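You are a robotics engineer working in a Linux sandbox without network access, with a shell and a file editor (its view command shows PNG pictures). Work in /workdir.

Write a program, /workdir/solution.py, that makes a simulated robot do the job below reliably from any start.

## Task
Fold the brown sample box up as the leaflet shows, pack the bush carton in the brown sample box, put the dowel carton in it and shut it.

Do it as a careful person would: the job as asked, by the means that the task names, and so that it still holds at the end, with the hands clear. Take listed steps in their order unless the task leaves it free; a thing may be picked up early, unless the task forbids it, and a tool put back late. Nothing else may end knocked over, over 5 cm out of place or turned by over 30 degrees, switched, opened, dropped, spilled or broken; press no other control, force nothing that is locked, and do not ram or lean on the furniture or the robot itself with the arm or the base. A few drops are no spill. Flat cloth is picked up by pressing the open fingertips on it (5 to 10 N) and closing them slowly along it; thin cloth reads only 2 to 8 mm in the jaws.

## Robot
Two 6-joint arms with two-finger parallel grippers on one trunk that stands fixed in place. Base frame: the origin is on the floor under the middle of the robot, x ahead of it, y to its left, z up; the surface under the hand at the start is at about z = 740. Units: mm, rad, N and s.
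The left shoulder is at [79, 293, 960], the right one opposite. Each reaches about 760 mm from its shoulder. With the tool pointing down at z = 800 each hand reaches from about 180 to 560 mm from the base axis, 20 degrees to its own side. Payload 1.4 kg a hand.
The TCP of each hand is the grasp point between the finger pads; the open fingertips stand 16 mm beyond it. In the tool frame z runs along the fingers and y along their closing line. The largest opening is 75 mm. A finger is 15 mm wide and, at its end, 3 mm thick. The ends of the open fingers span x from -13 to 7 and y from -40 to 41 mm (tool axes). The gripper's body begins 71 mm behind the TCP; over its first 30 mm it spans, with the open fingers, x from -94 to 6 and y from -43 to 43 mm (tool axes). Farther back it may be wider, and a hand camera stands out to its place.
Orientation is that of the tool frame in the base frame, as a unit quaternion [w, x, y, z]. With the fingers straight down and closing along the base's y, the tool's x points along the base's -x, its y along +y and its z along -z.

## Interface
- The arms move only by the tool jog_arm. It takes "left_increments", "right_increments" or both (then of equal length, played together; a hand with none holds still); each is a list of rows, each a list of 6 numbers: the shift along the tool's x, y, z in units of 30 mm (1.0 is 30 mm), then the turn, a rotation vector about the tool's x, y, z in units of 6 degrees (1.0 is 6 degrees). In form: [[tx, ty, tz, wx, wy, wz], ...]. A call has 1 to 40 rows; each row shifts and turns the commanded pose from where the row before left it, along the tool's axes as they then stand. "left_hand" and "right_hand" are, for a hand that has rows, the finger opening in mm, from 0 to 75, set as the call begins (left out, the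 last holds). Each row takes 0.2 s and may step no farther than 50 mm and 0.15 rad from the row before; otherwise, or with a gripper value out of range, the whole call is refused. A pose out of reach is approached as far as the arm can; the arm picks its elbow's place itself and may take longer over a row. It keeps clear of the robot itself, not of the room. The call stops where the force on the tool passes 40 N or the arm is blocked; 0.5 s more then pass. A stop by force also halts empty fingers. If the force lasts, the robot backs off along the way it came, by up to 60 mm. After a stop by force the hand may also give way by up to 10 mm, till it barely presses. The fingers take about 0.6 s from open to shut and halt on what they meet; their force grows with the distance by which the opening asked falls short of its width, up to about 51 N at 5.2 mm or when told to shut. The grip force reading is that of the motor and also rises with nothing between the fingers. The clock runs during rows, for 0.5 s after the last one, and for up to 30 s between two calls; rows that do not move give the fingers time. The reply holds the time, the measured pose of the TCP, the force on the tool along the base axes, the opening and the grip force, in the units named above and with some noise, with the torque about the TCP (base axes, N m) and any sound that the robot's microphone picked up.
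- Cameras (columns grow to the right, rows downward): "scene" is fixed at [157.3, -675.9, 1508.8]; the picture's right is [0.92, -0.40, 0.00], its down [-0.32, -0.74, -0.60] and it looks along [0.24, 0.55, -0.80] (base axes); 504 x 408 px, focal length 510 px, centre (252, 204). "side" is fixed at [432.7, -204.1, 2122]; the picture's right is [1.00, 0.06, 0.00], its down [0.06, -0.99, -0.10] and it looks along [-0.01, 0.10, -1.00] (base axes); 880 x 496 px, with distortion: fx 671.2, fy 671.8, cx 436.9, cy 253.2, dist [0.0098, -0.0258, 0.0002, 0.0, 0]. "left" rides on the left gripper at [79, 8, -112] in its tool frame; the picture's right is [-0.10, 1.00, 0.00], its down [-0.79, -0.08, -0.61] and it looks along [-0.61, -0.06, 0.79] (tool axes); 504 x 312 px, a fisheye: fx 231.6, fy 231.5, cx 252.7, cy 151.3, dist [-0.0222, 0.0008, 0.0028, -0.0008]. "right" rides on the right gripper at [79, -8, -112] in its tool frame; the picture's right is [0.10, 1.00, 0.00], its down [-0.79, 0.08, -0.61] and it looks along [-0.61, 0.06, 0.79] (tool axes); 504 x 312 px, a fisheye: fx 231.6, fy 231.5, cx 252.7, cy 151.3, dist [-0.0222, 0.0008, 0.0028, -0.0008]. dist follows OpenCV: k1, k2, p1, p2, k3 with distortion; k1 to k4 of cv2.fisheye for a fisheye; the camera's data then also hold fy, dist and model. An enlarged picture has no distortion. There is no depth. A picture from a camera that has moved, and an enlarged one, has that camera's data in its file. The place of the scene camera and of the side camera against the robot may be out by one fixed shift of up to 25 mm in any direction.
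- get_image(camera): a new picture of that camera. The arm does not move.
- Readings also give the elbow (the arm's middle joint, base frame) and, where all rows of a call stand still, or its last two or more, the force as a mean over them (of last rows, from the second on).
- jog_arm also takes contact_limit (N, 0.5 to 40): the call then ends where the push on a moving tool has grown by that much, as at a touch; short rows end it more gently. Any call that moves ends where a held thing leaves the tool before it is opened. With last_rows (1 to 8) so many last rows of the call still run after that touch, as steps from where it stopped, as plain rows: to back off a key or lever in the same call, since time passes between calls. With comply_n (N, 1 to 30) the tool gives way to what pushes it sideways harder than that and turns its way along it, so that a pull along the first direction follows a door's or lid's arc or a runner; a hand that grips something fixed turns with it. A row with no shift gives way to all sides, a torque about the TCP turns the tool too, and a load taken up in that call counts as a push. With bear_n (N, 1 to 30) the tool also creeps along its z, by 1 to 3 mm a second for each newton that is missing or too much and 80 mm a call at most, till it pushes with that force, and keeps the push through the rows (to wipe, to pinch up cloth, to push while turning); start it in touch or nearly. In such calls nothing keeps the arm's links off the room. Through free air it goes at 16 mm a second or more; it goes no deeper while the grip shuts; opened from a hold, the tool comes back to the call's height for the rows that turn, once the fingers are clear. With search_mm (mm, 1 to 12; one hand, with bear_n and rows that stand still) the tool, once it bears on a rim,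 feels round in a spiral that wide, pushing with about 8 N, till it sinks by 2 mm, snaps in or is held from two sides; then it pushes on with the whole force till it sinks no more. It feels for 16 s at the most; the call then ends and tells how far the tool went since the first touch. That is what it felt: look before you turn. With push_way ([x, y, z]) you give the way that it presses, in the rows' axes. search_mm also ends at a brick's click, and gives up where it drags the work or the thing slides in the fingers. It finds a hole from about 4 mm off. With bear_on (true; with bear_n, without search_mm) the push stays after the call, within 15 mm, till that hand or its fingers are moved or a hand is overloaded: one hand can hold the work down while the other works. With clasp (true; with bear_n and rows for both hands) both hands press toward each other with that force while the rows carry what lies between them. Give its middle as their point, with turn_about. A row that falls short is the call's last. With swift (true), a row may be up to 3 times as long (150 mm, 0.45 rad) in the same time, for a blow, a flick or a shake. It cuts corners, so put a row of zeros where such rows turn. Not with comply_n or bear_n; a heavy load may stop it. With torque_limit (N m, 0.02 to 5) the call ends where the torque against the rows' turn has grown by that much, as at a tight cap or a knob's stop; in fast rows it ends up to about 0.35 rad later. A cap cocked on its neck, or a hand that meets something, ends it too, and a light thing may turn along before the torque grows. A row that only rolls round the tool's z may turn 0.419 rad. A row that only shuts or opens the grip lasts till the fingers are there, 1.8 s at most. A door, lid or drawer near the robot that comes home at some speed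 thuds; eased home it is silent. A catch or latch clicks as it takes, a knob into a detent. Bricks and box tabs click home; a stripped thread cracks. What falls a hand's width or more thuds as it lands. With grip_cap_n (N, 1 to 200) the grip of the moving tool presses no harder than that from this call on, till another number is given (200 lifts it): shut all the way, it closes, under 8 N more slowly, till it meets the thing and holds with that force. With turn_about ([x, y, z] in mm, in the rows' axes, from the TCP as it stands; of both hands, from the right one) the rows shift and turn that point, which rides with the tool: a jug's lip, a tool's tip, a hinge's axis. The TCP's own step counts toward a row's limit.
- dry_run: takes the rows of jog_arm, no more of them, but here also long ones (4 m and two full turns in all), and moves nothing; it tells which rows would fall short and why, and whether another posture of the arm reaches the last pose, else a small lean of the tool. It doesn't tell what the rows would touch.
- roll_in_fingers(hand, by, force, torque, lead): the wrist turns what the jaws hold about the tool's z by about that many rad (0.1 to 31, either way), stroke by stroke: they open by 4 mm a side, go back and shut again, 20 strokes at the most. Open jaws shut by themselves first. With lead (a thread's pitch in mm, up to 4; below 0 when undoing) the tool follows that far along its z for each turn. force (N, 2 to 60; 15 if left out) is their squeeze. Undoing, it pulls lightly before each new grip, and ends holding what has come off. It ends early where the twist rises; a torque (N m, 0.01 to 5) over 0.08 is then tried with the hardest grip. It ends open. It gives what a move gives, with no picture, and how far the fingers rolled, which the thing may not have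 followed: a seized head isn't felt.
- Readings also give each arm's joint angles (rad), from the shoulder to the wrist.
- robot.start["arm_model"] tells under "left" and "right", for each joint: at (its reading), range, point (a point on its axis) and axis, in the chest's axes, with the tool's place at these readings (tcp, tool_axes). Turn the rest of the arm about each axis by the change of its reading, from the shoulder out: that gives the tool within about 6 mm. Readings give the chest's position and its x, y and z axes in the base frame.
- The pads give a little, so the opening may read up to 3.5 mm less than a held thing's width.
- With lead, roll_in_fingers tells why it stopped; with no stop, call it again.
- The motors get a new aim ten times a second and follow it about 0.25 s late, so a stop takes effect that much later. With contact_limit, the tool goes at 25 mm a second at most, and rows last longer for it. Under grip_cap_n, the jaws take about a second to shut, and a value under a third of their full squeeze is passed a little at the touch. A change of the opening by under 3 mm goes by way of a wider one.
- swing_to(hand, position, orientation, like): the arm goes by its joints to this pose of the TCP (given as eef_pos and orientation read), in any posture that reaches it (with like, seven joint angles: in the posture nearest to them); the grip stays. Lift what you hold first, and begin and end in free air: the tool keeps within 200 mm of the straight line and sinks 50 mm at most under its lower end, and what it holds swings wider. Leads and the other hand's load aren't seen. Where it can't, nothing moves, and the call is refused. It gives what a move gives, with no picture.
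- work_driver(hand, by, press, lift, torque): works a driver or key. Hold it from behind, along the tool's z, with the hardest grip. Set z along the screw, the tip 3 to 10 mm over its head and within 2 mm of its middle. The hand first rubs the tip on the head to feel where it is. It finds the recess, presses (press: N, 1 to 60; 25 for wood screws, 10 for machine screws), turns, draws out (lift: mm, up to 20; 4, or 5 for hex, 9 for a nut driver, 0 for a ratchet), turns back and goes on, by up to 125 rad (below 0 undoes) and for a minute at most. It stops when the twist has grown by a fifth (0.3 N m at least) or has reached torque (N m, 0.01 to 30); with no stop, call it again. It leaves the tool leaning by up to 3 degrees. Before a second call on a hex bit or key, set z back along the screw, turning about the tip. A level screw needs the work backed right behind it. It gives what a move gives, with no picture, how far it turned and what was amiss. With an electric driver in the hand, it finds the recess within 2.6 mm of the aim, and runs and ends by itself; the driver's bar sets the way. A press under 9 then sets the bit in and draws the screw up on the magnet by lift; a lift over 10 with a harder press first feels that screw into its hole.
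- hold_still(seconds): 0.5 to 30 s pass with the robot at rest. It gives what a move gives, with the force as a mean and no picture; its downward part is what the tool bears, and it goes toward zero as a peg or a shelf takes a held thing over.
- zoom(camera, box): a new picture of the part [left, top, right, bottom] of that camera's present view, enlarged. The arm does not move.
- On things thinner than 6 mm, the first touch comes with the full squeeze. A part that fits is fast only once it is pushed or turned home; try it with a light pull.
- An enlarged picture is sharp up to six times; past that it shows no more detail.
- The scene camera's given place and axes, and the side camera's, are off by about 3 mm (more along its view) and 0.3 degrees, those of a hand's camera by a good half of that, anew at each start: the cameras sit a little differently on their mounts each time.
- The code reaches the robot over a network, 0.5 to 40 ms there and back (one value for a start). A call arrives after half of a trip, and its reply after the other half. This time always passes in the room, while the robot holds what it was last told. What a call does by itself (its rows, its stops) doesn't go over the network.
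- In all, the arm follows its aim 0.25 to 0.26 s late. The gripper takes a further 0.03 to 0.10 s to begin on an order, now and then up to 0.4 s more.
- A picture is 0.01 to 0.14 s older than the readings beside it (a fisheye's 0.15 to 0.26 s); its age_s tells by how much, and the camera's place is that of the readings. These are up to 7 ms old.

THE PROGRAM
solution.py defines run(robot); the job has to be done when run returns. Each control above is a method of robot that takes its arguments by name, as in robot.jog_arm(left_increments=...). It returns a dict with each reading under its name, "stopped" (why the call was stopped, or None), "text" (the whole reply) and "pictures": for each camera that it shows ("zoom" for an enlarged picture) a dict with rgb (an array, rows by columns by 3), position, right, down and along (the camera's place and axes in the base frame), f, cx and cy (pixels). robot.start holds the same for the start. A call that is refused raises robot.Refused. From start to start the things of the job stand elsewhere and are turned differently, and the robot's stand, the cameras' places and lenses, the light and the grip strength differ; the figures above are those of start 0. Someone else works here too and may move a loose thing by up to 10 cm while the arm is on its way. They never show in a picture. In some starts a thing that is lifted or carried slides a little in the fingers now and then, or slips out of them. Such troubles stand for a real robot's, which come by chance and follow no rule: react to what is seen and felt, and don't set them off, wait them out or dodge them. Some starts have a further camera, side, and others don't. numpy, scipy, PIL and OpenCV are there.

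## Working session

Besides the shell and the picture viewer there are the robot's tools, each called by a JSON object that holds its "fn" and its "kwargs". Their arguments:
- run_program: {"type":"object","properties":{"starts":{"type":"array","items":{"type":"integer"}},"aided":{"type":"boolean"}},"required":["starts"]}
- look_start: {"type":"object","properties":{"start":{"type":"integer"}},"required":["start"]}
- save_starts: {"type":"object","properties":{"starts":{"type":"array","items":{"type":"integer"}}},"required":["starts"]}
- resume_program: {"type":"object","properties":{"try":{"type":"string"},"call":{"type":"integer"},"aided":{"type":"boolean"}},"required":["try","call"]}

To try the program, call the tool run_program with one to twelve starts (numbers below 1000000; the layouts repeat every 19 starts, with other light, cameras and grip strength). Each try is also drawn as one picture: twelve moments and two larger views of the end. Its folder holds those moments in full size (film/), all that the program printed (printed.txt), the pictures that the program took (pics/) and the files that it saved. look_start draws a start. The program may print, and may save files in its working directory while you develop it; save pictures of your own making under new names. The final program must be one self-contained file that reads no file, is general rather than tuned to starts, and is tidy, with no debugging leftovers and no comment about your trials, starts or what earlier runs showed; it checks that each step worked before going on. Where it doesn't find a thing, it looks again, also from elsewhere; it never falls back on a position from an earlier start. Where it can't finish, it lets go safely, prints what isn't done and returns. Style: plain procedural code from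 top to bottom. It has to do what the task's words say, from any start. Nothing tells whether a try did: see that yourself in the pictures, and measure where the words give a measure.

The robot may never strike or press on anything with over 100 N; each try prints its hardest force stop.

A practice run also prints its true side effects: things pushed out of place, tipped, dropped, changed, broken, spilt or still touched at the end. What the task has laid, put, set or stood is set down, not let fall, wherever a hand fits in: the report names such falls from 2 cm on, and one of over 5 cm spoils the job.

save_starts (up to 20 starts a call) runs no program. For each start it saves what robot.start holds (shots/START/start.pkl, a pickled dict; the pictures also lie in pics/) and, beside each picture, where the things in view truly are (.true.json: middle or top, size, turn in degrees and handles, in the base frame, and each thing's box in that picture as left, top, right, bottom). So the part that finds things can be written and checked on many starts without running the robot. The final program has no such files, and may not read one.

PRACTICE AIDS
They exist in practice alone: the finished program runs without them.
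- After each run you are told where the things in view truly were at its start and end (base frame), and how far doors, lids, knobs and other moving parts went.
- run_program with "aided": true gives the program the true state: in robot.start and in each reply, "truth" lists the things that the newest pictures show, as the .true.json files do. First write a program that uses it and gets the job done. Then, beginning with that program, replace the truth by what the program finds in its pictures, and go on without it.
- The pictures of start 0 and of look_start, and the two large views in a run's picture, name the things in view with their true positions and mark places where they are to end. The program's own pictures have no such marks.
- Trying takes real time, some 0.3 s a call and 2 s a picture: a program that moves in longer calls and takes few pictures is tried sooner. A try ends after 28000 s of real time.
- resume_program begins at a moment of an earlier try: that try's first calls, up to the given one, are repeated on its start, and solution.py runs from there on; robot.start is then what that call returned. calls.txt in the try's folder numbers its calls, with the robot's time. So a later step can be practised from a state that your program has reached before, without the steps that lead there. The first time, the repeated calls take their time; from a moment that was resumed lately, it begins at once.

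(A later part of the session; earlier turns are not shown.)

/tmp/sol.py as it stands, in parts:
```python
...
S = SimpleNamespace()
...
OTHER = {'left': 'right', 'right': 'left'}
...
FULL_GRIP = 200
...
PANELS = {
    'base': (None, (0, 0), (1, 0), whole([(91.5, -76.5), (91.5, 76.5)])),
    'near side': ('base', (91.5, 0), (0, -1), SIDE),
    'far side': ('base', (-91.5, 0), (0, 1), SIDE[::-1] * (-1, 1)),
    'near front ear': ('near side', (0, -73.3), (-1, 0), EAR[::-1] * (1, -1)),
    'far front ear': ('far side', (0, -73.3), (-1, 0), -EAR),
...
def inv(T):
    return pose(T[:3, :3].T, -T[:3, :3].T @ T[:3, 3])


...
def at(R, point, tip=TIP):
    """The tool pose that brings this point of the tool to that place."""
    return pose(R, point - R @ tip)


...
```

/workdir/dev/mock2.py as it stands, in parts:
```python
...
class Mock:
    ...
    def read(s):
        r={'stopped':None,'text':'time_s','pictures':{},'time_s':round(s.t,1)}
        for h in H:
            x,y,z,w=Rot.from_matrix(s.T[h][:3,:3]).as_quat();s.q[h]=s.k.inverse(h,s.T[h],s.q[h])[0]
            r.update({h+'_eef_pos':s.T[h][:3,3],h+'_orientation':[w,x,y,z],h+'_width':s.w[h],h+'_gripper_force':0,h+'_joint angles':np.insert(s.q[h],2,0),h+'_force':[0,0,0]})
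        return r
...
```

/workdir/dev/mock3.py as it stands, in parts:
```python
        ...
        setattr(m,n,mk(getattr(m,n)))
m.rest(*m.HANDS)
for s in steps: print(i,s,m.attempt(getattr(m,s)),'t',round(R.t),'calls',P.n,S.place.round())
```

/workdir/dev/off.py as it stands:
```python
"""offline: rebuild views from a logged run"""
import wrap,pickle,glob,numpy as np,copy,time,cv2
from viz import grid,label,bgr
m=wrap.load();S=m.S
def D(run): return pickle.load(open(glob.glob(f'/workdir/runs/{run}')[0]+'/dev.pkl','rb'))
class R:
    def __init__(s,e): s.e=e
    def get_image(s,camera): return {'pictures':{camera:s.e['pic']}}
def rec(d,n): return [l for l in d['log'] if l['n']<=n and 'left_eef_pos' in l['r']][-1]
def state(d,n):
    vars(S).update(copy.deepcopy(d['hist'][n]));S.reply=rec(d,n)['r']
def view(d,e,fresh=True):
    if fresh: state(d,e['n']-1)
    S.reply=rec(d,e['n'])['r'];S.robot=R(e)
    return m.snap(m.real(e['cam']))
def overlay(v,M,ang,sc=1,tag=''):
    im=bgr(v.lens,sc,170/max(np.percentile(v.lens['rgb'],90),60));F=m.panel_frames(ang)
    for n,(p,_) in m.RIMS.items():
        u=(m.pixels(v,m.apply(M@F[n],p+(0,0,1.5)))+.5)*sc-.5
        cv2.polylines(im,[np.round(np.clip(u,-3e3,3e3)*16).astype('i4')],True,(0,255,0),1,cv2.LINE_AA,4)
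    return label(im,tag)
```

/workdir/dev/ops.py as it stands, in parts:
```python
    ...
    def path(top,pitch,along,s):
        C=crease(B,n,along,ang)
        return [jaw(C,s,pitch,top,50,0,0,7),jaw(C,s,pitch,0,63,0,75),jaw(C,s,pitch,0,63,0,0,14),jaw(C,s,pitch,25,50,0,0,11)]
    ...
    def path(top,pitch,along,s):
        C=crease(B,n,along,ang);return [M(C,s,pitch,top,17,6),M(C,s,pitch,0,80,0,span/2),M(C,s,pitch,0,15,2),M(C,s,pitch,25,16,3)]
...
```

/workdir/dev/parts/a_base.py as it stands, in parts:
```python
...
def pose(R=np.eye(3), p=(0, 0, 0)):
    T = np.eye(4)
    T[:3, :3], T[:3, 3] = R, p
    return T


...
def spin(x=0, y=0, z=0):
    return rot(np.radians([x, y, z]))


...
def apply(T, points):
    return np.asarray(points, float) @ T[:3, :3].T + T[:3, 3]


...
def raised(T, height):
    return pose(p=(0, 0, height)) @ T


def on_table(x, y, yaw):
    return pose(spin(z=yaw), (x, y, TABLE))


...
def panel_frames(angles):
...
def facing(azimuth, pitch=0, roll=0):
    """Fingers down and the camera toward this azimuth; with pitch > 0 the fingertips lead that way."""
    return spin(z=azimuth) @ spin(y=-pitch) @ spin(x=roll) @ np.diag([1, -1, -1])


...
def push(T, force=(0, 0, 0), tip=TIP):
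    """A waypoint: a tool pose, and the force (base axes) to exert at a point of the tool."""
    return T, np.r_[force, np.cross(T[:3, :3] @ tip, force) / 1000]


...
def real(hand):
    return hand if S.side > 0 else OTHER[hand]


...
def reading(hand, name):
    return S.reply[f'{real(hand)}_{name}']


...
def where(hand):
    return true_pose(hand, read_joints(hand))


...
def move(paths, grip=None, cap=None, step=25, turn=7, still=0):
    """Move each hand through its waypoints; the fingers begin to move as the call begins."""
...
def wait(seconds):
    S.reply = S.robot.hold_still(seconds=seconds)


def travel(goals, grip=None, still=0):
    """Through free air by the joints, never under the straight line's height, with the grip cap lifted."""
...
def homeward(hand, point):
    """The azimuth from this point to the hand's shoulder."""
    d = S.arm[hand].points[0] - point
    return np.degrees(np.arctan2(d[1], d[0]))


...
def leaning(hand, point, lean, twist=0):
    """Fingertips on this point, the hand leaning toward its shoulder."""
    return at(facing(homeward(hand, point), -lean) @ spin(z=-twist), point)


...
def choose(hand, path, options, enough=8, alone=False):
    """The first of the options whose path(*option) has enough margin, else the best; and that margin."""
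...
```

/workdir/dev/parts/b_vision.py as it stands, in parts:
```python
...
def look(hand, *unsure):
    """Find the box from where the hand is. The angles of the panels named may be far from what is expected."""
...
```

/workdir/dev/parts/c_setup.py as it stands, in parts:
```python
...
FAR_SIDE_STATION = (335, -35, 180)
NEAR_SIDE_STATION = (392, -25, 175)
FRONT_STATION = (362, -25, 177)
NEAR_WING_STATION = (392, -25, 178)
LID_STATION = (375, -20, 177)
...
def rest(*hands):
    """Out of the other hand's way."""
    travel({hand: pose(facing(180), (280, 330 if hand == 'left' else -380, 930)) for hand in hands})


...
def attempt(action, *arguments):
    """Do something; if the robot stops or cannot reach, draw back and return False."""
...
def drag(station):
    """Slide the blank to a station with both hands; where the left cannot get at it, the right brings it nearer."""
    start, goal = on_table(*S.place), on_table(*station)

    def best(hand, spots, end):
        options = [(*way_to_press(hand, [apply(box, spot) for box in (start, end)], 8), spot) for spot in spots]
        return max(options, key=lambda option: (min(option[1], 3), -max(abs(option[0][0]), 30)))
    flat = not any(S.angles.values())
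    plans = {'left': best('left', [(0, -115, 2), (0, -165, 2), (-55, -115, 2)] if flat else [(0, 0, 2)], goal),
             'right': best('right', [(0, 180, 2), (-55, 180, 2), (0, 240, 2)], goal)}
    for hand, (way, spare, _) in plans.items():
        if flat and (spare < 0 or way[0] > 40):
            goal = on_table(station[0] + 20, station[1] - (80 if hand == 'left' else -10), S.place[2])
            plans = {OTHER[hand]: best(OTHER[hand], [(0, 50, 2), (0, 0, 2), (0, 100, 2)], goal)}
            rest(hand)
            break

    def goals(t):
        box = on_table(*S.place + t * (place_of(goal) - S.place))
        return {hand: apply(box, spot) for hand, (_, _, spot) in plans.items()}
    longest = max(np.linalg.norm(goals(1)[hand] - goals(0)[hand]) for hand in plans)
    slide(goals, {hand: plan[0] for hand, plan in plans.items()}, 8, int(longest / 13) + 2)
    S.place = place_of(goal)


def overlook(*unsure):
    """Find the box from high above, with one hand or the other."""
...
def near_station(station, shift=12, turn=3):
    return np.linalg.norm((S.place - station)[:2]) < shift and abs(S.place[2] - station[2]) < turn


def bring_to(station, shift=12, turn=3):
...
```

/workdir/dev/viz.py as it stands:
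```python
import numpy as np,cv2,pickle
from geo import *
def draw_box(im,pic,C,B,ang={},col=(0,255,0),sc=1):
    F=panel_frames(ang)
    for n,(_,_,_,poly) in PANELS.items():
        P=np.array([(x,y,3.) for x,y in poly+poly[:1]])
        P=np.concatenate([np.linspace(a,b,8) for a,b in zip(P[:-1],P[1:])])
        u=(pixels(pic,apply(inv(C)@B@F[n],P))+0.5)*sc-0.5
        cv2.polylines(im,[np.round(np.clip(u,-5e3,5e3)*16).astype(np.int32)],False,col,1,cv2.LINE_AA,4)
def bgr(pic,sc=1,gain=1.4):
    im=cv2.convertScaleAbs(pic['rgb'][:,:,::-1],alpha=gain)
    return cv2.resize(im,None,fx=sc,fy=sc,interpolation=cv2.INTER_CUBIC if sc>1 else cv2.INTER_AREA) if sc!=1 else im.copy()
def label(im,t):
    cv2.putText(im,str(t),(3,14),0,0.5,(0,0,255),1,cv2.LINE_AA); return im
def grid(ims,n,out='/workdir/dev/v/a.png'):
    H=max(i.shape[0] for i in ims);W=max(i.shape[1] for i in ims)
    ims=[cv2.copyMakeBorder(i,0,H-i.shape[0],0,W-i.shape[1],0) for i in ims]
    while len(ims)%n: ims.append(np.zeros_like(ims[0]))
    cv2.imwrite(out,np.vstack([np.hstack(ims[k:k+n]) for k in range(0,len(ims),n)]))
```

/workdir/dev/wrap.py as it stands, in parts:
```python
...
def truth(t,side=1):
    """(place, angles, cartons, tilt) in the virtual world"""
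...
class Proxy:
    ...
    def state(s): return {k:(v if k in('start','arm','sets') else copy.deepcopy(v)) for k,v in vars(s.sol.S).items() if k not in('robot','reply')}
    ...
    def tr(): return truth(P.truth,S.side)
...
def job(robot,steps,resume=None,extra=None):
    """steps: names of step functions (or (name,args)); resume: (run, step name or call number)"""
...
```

```bash
cd /workdir/dev; cat > parts/d_fold.py <<'E'
# ---------------------------------------------------------------- folding
# A crease that is held at an angle springs back to about 0.63 * (angle - 10), so each panel is folded too far.

# Panels that are raised from the table. name: (hand, width, places along the crease to work at)
CREASES = {'far side': ('right', 55.3, (-30, -10)), 'near side': ('right', 55.3, (40, 55)),
           'inner': ('left', 53.7, (0, 20, -20)), 'far wing': ('right', 47.2, (-220,)),
           'near wing': ('right', 47.2, (220,)), 'flap': ('right', 46.7, (30, -30))}


def springs_back_to(angle):
    return 0.63 * (angle - 10)


def needed_for(rest_angle):
    return rest_angle / 0.63 + 10


def crease_frame(name):
    """On a crease, with x across it toward the panel's edge and z up."""
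    parent, point, (ax, ay), _ = PANELS[name]
    return on_table(*S.place) @ panel_frames(S.angles)[parent] @ pose(spin(z=np.degrees(np.arctan2(ax, -ay))), (*point, 0))


def inner_tip(way, opening):
    lean, _, camera = way
    return np.array([5 if lean > 0 else -8 if lean < 0 else 0, -camera * opening / 2, 16])


def astride(crease, way, roll, opening, x, z, press=0, share=1):
    """Fingers closing across a crease and rolled inward, the inner tip at (x, z). share: its part of the press."""
    lean, along, camera = way
    tip = inner_tip(way, opening)
    T = crease @ at(spin(y=-roll) @ facing(90 * camera, -lean), (x, along, z), tip)
    return push(T, (0, 0, -press), tip * (1, share, 1))


def fingertips(hand, crease, way):
    """(x, z) of the inner and of the outer fingertip in the crease's frame."""
    width = reading(hand, 'width')
    return apply(inv(crease) @ where(hand), [inner_tip(way, width), inner_tip(way, -width)])[:, ::2]


def way_across(name, stances):
    """The tool's lean, its place along the crease and the camera's side, such that these stances are reached."""
    hand, _, places = CREASES[name]
    crease = crease_frame(name)
    return choose(hand, lambda *way: [astride(crease, way, *stance) for stance in stances],
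                  [(lean, along, camera) for lean in (0, 15, 25, -15) for along in places for camera in (1, -1)])


def lift(name):
    """Squeeze the panel between its edge and a fingertip anchored at the crease, and roll it up about that tip."""
    hand, width, _ = CREASES[name]
    way, _ = way_across(name, [(42, 50, 0, 0, 7), (0, 63, 0, 75), (0, 63, 0, 0, 14), (25, 50, 0, 0, 11)])
    crease, angle = crease_frame(name), S.angles[name]
    extent = width * np.cos(np.radians(angle))
    level = -np.degrees(3 / (extent - 3))

    def stance(*numbers):
        return astride(crease, way, *numbers)
    opening = extent + 8
    travel({hand: stance(0, opening, -2, 75)[0]}, {hand: opening})
    move({hand: [stance(level, opening, -2, 8), stance(level, opening, -2, 1, 13, 0.2)]}, step=15)
    z = fingertips(hand, crease, way)[0, 1] + 0.5
    for opening in extent - 2 - 3.2 * np.arange(4):
        move({hand: stance(level, opening, (extent - opening) / 2 + 1, z, 13, 0.2)}, {hand: opening}, still=1)
        x = fingertips(hand, crease, way)[0, 0]
        if reading(hand, 'gripper_force') > 3 and x > 0.5:
            break
    x = np.clip(x, 0, 7)
    move({hand: stance(4, reading(hand, 'width'), x, z + 1, 16)}, turn=3.5)
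    for roll, press, squeeze in ((11, 16, 99), (22, 14, 11), (32, 12, 8), (42, 10, 6)):
        if reading(hand, 'gripper_force') < squeeze:
            opening, x = opening - 3.2, x + 1
        move({hand: stance(roll, opening + 2, x, z + 2, press)}, {hand: opening}, turn=3.5)
    wait(3)
    move({hand: stance(42, 70, 0, 2.5, 4)}, {hand: 70}, still=1)
    move({hand: [stance(42, 70, 0, 8), stance(30, 70, -8, 20), stance(0, 70, -12, 80)]})
    S.angles[name] = max(angle, springs_back_to(angle + 46))


def bend(name, roll):
    """Pinch the half-raised panel upright, and roll it on over the crease."""
    hand, width, _ = CREASES[name]
    crease, extent = crease_frame(name), width * np.cos(np.radians(S.angles[name]))

    def pinch(roll, depth, press=0):
        return roll, 0, -depth * np.sin(np.radians(roll)), 1.5 + depth * np.cos(np.radians(roll)), press
    way, _ = way_across(name, [pinch(roll, 17, 6), (0, 0, extent / 2, 80), pinch(0, 15, 2), pinch(roll / 2, 16, 3)])

    def stance(*numbers):
        return astride(crease, way, *numbers)
    travel({hand: stance(0, 0, extent / 2 + 1, 82)[0]}, {hand: extent + 22})
    move({hand: stance(0, 0, extent / 2 + 1, 16.5)}, step=15)
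    move({hand: stance(*pinch(0, 15, 2))}, {hand: 0}, 15, step=5, still=4)
    move({hand: [stance(*pinch(roll / 2, 16, 3)), stance(*pinch(roll, 17, 6))]}, turn=4.5)
    wait(7)
    S.angles[name] = max(S.angles[name], springs_back_to(85 + roll))
    back = min(S.angles[name] - 87, -3)
    move({hand: stance(*pinch(max(back, -15), 16, 1))}, turn=6)
    move({hand: stance(*pinch(max(back, -15), 16))}, {hand: 45 - back}, FULL_GRIP, still=2)
    move({hand: stance(0, 0, -back / 2, 85)})


def flatten(name, angle):
    """Anchor one fingertip well inside a standing panel, and close the other finger down on it."""
    hand, width, _ = CREASES[name]
    crease, x = crease_frame(name), -width - 8
    way, _ = way_across(name, [(8, 75, x, 80), (8, 75, x, 2, 12), (30, 60, x, 2, 12)])

    def stance(*numbers):
        return astride(crease, way, *numbers)
    travel({hand: stance(6, 75, x + 12, 80)[0]}, {hand: 75})
    move({hand: [stance(6, 75, x + 12, 30), stance(8, 75, x, 10), stance(8, 75, x, 2, 12)]}, step=15)
    move({hand: stance(30, 75, x, 2, 12)}, turn=4.5)
    for opening in (65, 55, 45, 37, 30, 25, 21, 17, 13):
        move({hand: stance(30, opening, x - 3, 2, 12)}, {hand: opening})
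        inner, outer = fingertips(hand, crease, way)
        if np.degrees(np.arctan2(outer[1] - inner[1] - 1, outer[0])) > angle - 2:
            break
    wait(7)
    S.angles[name] = max(S.angles[name], springs_back_to(angle))
    move({hand: [stance(30, opening, x + 5, 3, 4), stance(15, 75, x + 5, 8)]}, {hand: 75}, step=8, still=1)
    move({hand: [stance(6, 75, x + 14, 30), stance(0, 75, x + 16, 85)]})


def inspect(name):
    """Look at a panel from the side on which its edge stands out against the table."""
    hand = CREASES[name][0]
    stance = (0, 0, 45 if S.angles[name] < 55 else -35, 90)
    way, _ = way_across(name, [stance, (0, 60, 0, 0, 14)])
    travel({hand: astride(crease_frame(name), way, *stance)[0]}, {hand: 75}, still=1)
    if not look(hand, name):
        overlook(name)


def raise_panel(name, station, least, roll):
    """Work on a panel until it rests at the least angle or more; roll is how far the hand may lie over."""
    rest(OTHER[CREASES[name][0]])
    for _ in range(9):
        if not attempt(inspect, name):
            continue
        angle = S.angles[name]
        if angle >= least:
            return True
        if not near_station(station, 20, 5):
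            bring_to(station)
            rest(OTHER[CREASES[name][0]])
        elif angle < 33:
            attempt(lift, name)
        elif angle < 66:
            attempt(bend, name, roll)
        else:
            attempt(flatten, name, needed_for(least + 4))
    return False


def fold_sides():
    return (raise_panel('far side', FAR_SIDE_STATION, 78, 55) and bring_to(NEAR_SIDE_STATION)
            and raise_panel('near side', NEAR_SIDE_STATION, 78, 55))


def hold_down(hand, T, force):
    """Press the blank on the table with the closed fingertips."""
    travel({hand: raised(T, 90)}, {hand: 0})
    move({hand: [raised(T, 8), push(T, (0, 0, -force))]}, step=20)


def lift_off(hand):
    T = S.goal[hand][0]
    move({hand: [raised(T, 4), raised(T, 90)]})


def fold_ear(hand, name, angle):
    """Fork the ear from above and twist it round its upright crease."""
    side = PANELS[name][0]
    outward, end = np.sign(PANELS[name][3].mean(0))
    box, start, standing = on_table(*S.place), S.angles[name], S.angles[side]

    def fork(way, ear, wall=85, up=0):
        camera, pitch = way
        x, z = np.array([0, end * camera, 0]), np.array([-outward, 0, 0])
        R = spin(x=end * max(0, 20 - ear)) @ spin(z=outward * end * pitch) @ np.array([x, np.cross(z, x), z]).T
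        frame = box @ panel_frames({side: wall, name: ear})[name]
        return raised(frame @ at(R, (outward * 120.8, end * (116.8 + 1.5 * camera), 1.5)), up)
    way, _ = choose(hand, lambda *way: [fork(way, start, standing, 64)] + [fork(way, a) for a in np.linspace(start, angle, 6)],
                    [(-1, 0), (1, 20), (-1, 15), (1, 30), (-1, -15), (1, 10), (-1, 30), (1, 40)])
    travel({hand: fork(way, start, standing, 64)}, {hand: 36})
    move({hand: fork(way, start, standing)}, step=20)
    move({hand: fork(way, start)}, {hand: 4}, still=1)
    move({hand: [fork(way, a) for a in np.linspace(start + 10, angle, 10)]})
    wait(7)
    S.angles[name] = springs_back_to(angle)
    move({hand: [fork(way, a) for a in np.linspace(angle - 10, S.angles[name], 5)]})
    move({hand: fork(way, S.angles[name])}, {hand: 20}, still=1)
    move({hand: fork(way, S.angles[name], up=64)})


def fold_ear_pair(end, hand, spot, lean, angle):
    """Fold both ears at one end, while the other hand holds the blank at a spot near its other end."""
    def fold(name):
        hold_down(OTHER[hand], leaning(OTHER[hand], apply(on_table(*S.place), spot), lean), 12)
        fold_ear(hand, name, angle)
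        lift_off(OTHER[hand])

    def check(name):
        x, y = np.sign(PANELS[name][3].mean(0))
        p = apply(on_table(*S.place), (25 * x, 95 * y, 100))
        travel({hand: at(facing(homeward(hand, p) + 30 * y * x * 0), p)}, {hand: 75}, still=1)
        if not look(hand, name):
            overlook(name)
    for name in (f'near {end} ear', f'far {end} ear'):
        for _ in range(4):
            if attempt(check, name) and S.angles[name] > 70:
                break
            if near_station(FRONT_STATION, 20, 5):
                attempt(fold, name)
            else:
                bring_to(FRONT_STATION)
        else:
            return False
    return True


def fold_ears():
    """The inner wall gets its first crease in between, while the front ears are still out of the way."""
    return (bring_to(FRONT_STATION) and fold_ear_pair('back', 'right', (0, -170, 2), 35, 155)
            and raise_panel('inner', FRONT_STATION, 30, 0) and fold_ear_pair('front', 'left', (0, 220, 2), 25, 140))


def roll_front():
    """Sweep the front wall up, fork it and the inner wall together over the ears, and rock the tabs home."""
    crease, way = crease_frame('front'), (-22, 48, 1)

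    def stance(*numbers):
        return astride(crease, way, *numbers)

    def bear(force, roll=0):
        return push(stance(roll, 10, -8.5, 15)[0], (0, 0, -force), (-90, 0, -71))
    travel({'left': stance(-35, 0, 140, 70)[0]}, {'left': 0})
    hold_down('right', on_table(*S.place) @ at(facing(90, -42), (0, 45, 2)), 14)
    move({'left': [stance(roll, 0, x, z) for roll, x, z in ((-35, 135, 6), (-35, 95, 6), (-35, 80, 35), (-25, 50, 72),
                                                            (-20, 10, 88), (-15, -25, 82), (-8, -40, 70))]}, step=12)
    move({'left': stance(-4, 72, -44, 68)}, {'left': 72}, step=10)
    move({'left': stance(0, 72, -46, 42)}, step=8)
    move({'left': stance(0, 50, -46, 40)}, {'left': 50}, step=4)
    move({'left': stance(0, 50, -45, 30, 4)}, step=8, still=1)
    for opening in (34, 30, 27, 27, 27):
        move({'left': stance(0, 10, -8.5, 13, 3)}, {'left': 0}, step=8, still=4)
        if reading('left', 'width') < 12:
            break
        move({'left': stance(0, opening, 3 - opening, 12, 2)}, {'left': opening}, step=8, still=2)
    heard = ''
    for _ in range(3):
        move({'left': bear(0)}, {'left': 7.5}, still=3)
        move({'left': bear(20)}, still=4)
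        for roll in (4, -3, 6, -3, 0):
            move({'left': bear(20, roll)}, turn=3, still=2)
            heard += S.reply['text']
        move({'left': bear(0)}, {'left': 16}, still=2)
        heard += S.reply['text']
        if heard.count('click') >= 2:
            break
    move({'left': stance(0, 60, -45, 14)}, {'left': 60}, still=2)
    move({'left': stance(-15, 60, -45, 90)})
    lift_off('right')
    return heard.count('click') >= 2


def fold_front():
    for _ in range(3):
        if not (attempt(overlook, 'front', 'inner') and bring_to(FRONT_STATION, 20, 5)):
            continue
        if attempt(roll_front):
            S.angles.update({'near side': 89, 'far side': 89, 'near front ear': 90, 'far front ear': 90,
                             'front': 90, 'top': 82, 'inner': 98})
            return attempt(overlook)
        S.angles.update(front=51, top=20, inner=60)
    return False


def crease_lid():
    """The lid's wings and flap can only be creased while the lid lies on the table."""
    return (raise_panel('far wing', FRONT_STATION, 83, 60) and bring_to(NEAR_WING_STATION)
            and raise_panel('near wing', NEAR_WING_STATION, 83, 46) and bring_to(LID_STATION)
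            and raise_panel('flap', LID_STATION, 45, 10))
E
python3 - <<'E'
p='parts/c_setup.py';s=open(p).read()
s=s.replace("""    start, goal = on_table(*S.place), on_table(*station)
""","""    beyond = np.clip(0.3 * (station - S.place), (-15, -25, -4), (15, 25, 4))
    start, goal = on_table(*S.place), on_table(*station + beyond)
""")
s=s.replace('''    """Slide the blank to a station with both hands; where the left cannot get at it, the right brings it nearer."""''','''    """Slide the blank toward a station with both hands, aiming beyond it since the fingertips creep on the card.
    Where one hand cannot get at it, the other brings it nearer first."""''')
open(p,'w').write(s)
E
cat >> mock3.py <<'E'
E
python3 - <<'E'
p='/workdir/dev/mock3.py';s=open(p).read()
s=s.replace("m.rest(*m.HANDS)","""rf=m.roll_front
def roll_front(): rf();return True
m.roll_front=roll_front
m.rest(*m.HANDS)""")
open(p,'w').write(s)
E
for i in 1 15; do TRACE=lift,bend,flatten,fold_ear,drag python3 mock3.py $i fold_sides,fold_ears,fold_front,crease_lid "(335,-35,180)" 2>&1 | tail -90; done | head -100
```

```text
  choose way_across r (0, -30, -1) 40
   lift ['far side']
  choose way_across r (0, -30, -1) 62
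  choose way_across r (0, -30, -1) 40
   lift ['far side']
  choose way_across r (0, -30, -1) 62
  choose way_across r (0, -30, -1) 40
   bend ['far side', 55]
  choose way_across r (-15, -30, -1) 3
  choose way_across r (0, -30, -1) 90
   drag [(392, -25, 175)]
  TIGHT 43 -3 ('other',) ['drag', 'slide', 'travel']
  TIGHT 44 -3 ('other',) ['attempt', 'drag', 'slide']
  TIGHT 45 -2 ('other',) ['attempt', 'drag', 'slide']
   drag [(392, -25, 175)]
  choose way_across r (0, 40, 1) 19
   lift ['near side']
  choose way_across r (0, 40, 1) 16
  choose way_across r (0, 40, 1) 19
   lift ['near side']
  choose way_across r (0, 40, 1) 16
  choose way_across r (0, 40, 1) 19
   bend ['near side', 55]
  choose way_across r (25, 55, 1) 2
  choose way_across r (0, 40, 1) 19
1 fold_sides True t 174 calls 99 [388. -26. 175.]
   drag [(362, -25, 177)]
  TIGHT 104 0 ('body', 'right') ['attempt', 'drag', 'slide']
  TIGHT 110 -13 ('body', 'left') ['attempt', 'fold', 'hold_down']
   fold_ear ['right', 'near back ear', 155]
  choose fold_ear r (-1, 0) 16
  TIGHT 119 -7 ('body', 'left') ['attempt', 'fold', 'lift_off']
  TIGHT 123 -13 ('body', 'left') ['attempt', 'fold', 'hold_down']
   fold_ear ['right', 'far back ear', 155]
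  choose fold_ear r (1, 10) 28
  TIGHT 132 -7 ('body', 'left') ['attempt', 'fold', 'lift_off']
  choose way_across l (0, 0, 1) 59
   lift ['inner']
  choose way_across l (0, 0, 1) 24
  choose way_across l (0, 0, 1) 59
   lift ['inner']
  choose way_across l (0, 0, 1) 24
  choose way_across l (0, 0, 1) 59
  TIGHT 168 -22 ('body', 'right') ['attempt', 'fold', 'hold_down']
   fold_ear ['left', 'near front ear', 140]
  choose fold_ear l (-1, 0) 28
  TIGHT 177 -17 ('body', 'right') ['attempt', 'fold', 'lift_off']
  TIGHT 181 -22 ('body', 'right') ['attempt', 'fold', 'hold_down']
   fold_ear ['left', 'far front ear', 140]
  choose fold_ear l (1, 20) 67
  TIGHT 190 -17 ('body', 'right') ['attempt', 'fold', 'lift_off']
1 fold_ears True t 365 calls 191 [354. -25. 177.]
1 fold_front True t 443 calls 231 [354. -25. 177.]
  choose way_across r (0, -220, 1) 76
   lift ['far wing']
  choose way_across r (0, -220, 1) 63
  choose way_across r (0, -220, 1) 76
   lift ['far wing']
  choose way_across r (0, -220, 1) 63
  choose way_across r (0, -220, 1) 76
   bend ['far wing', 60]
  choose way_across r (-15, -220, -1) -5
  TIGHT 267 0 ('body', 'right') ['raise_panel', 'attempt', 'bend']
  choose way_across r (0, -220, 1) 73
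   drag [(392, -25, 178)]
  choose way_across r (0, 220, 1) 29
   lift ['near wing']
  choose way_across r (0, 220, 1) 27
  choose way_across r (0, 220, 1) 29
   lift ['near wing']
  choose way_across r (0, 220, 1) 27
  choose way_across r (0, 220, 1) 29
   bend ['near wing', 46]
  choose way_across r (25, 220, 1) 10
  choose way_across r (0, 220, 1) 29
   flatten ['near wing', 148.0952380952381]
  choose way_across r (0, 220, 1) 61
  choose way_across r (0, 220, 1) 29
   drag [(375, -20, 177)]
  choose way_across r (0, 30, -1) 78
   lift ['flap']
  choose way_across r (0, 30, -1) 63
  choose way_across r (0, 30, -1) 78
   lift ['flap']
  choose way_across r (0, 30, -1) 63
  choose way_across r (0, 30, -1) 78
   bend ['flap', 10]
  choose way_across r (0, 30, -1) 84
  choose way_across r (0, 30, -1) 78
1 crease_lid True t 702 calls 380 [367. -18. 177.]
  choose way_across r (0, -30, -1) 40
   lift ['far side']
  choose way_across r (0, -30, -1) 62
  choose way_across r (0, -30, -1) 40
   lift ['far side']
  choose way_across r (0, -30, -1) 62
  choose way_across r (0, -30, -1) 40
   bend ['far side', 55]
  choose way_across r (-15, -30, -1) 2
  choose way_across r (0, -30, -1) 91
```

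```bash
cd /workdir/dev; python3 - <<'E'
p='parts/c_setup.py';s=open(p).read()
s=s.replace("""    flat = not any(S.angles.values())
    plans = {'left': best('left', [(0, -115, 2), (0, -165, 2), (-55, -115, 2)] if flat else [(0, 0, 2)], goal),
             'right': best('right', [(0, 180, 2), (-55, 180, 2), (0, 240, 2)], goal)}
""","""    flat = not any(S.angles.values())
    spots = [(0, -115, 2), (0, -165, 2), (-55, -115, 2)] if flat else [(0, -10 if S.angles['front'] > 20 else -110, 2)]
    plans = {'left': best('left', spots, goal), 'right': best('right', [(0, 230, 2), (0, 180, 2), (-55, 180, 2)], goal)}
""")
open(p,'w').write(s)
p='parts/d_fold.py';s=open(p).read()
a=s.index('def fold_ear_pair');b=s.index('def fold_ears')
s=s[:a]+'''def look_along(hand, y, *unsure):
    """Look at the box from over its middle line, from the hand's own end."""
    T = on_table(*S.place) @ at(facing(90 if hand == 'right' else -90), (0, y, 105))
    travel({hand: T}, {hand: 75}, still=1)
    if not look(hand, *unsure):
        overlook(*unsure)


def fold_ear_pair(end, hand, spot, angle):
    """Fold both ears at one end, while the other hand holds the blank at a spot near its other end."""
    holder, names = OTHER[hand], [f'near {end} ear', f'far {end} ear']

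    def fold(name):
        p = apply(on_table(*S.place), spot)
        way, _ = choose(holder, lambda *way: [push(leaning(holder, p, *way), (0, 0, -12)), raised(leaning(holder, p, *way), 70)],
                        [(lean, twist) for lean in (32, 22) for twist in (0, 35, -35)], alone=True)
        hold_down(holder, leaning(holder, p, *way), 12)
        fold_ear(hand, name, angle)
        lift_off(holder)
    rest(holder)
    for _ in range(7):
        if not attempt(look_along, hand, -110 * np.sign(spot[1]), *names):
            continue
        waiting = [name for name in names if S.angles[name] < 65]
        if not waiting:
            return True
        if near_station(FRONT_STATION, 20, 5):
            attempt(fold, waiting[0])
        else:
            bring_to(FRONT_STATION)
    return False


'''+s[b:]
s=s.replace("(0, -170, 2), 35, 155)","(0, -170, 2), 155)").replace("(0, 220, 2), 25, 140)","(0, 220, 2), 140)")
s=s.replace("""    travel({hand: raised(T, 90)}, {hand: 0})
    move({hand: [raised(T, 8), push""","""    travel({hand: raised(T, 70)}, {hand: 0})
    move({hand: [raised(T, 8), push""").replace("move({hand: [raised(T, 4), raised(T, 90)]})","move({hand: [raised(T, 4), raised(T, 70)]})")
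a=s.index('def fold_front');b=s.index('def crease_lid')
s=s[:a]+'''def fold_front():
    for _ in range(4):
        if bring_to(FRONT_STATION, 20, 5) and attempt(roll_front):
            S.angles.update({'near side': 89, 'far side': 89, 'near front ear': 90, 'far front ear': 90,
                             'front': 90, 'top': 82, 'inner': 98})
        else:
            S.angles.update(front=51, top=20, inner=60)
        rest('right')
        if attempt(look_along, 'left', -110, 'front') and S.angles['front'] > 82:
            return True
    return False


'''+s[b:]
open(p,'w').write(s)
E
for i in 1; do python3 mock3.py $i fold_sides,fold_ears,fold_front,crease_lid "(335,-35,180)" 2>&1 | grep -v way_across; done | head -100
cat > ../solution.py <<'E'
import sys; sys.path.insert(0,'/workdir/dev')
import wrap
def run(robot): wrap.job(robot,['find_blank','park_cartons','lay_out_blank','fold_sides','fold_ears','fold_front','crease_lid'])
E
cat > tr.py <<'E'
"""trace of a run: tr.py RUN first last  (true angles that changed, tips, width, grip)"""
import sys
from off import *
d=D(sys.argv[1]);a,b=int(sys.argv[2]),int(sys.argv[3]);last={};lp=None
def short(n): return ''.join(w[0] for w in n.split()[:-1])+n.split()[-1][:4]
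for l in d['log']:
    if l['n'] not in d['hist'] : continue
    side=d['hist'][l['n']].get('side',1)
    p,ang,c,tilt=wrap.truth(l['r'].get('truth'),side)
    if a<=l['n']<=b and l['name']!='get_image':
        state(d,l['n']);out=[]
        for h in m.HANDS:
            if m.real(h)+'_increments' in l['args']:
                T=m.where(h);B=m.on_table(*(S.place));w=m.reading(h,'width')
                tp=m.apply(m.inv(B)@T,[(0,-w/2,16),(0,w/2,16)]).round().astype(int)
                out.append(f"{h[0]} {tp[0]}{tp[1] if w>3 else ''} w{w:.0f} G{m.reading(h,'gripper_force'):.0f} F{np.linalg.norm(m.reading(h,'force')):.0f}")
        ch=' '.join(f'{short(k)}:{v:.0f}' for k,v in ang.items() if abs(v-last.get(k,0))>=1.5)
        mv='' if p is None or (lp is not None and abs(p-lp).max()<1.5) else str(p.round().astype(int))
        if mv: lp=p
        print(l['n'],[f for f in l['stack'] if f not in('move','play','wait','attempt')][-1],*out,ch,mv,f'tilt{tilt:.0f}'*(tilt>1.5),(l['r'].get('stopped') or '')[:60])
        last.update({k:v for k,v in ang.items() if abs(v-last.get(k,0))>=1.5})
    elif l['n']<a: last.update(ang)
E
```

```text
1 fold_sides True t 171 calls 99 [388. -26. 175.]
  choose fold l (32, -35) 22
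  choose fold_ear r (-1, 0) 11
  choose fold l (32, -35) 22
  choose fold_ear r (1, 10) 25
  choose fold r (22, 35) 4
  choose fold_ear l (-1, 0) 28
  choose fold r (22, 35) 4
  choose fold_ear l (1, 20) 32
1 fold_ears True t 373 calls 191 [354. -25. 177.]
1 fold_front True t 449 calls 229 [354. -25. 177.]
  TIGHT 265 0 ('body', 'right') ['raise_panel', 'attempt', 'bend']
1 crease_lid True t 710 calls 378 [367. -18. 177.]
```

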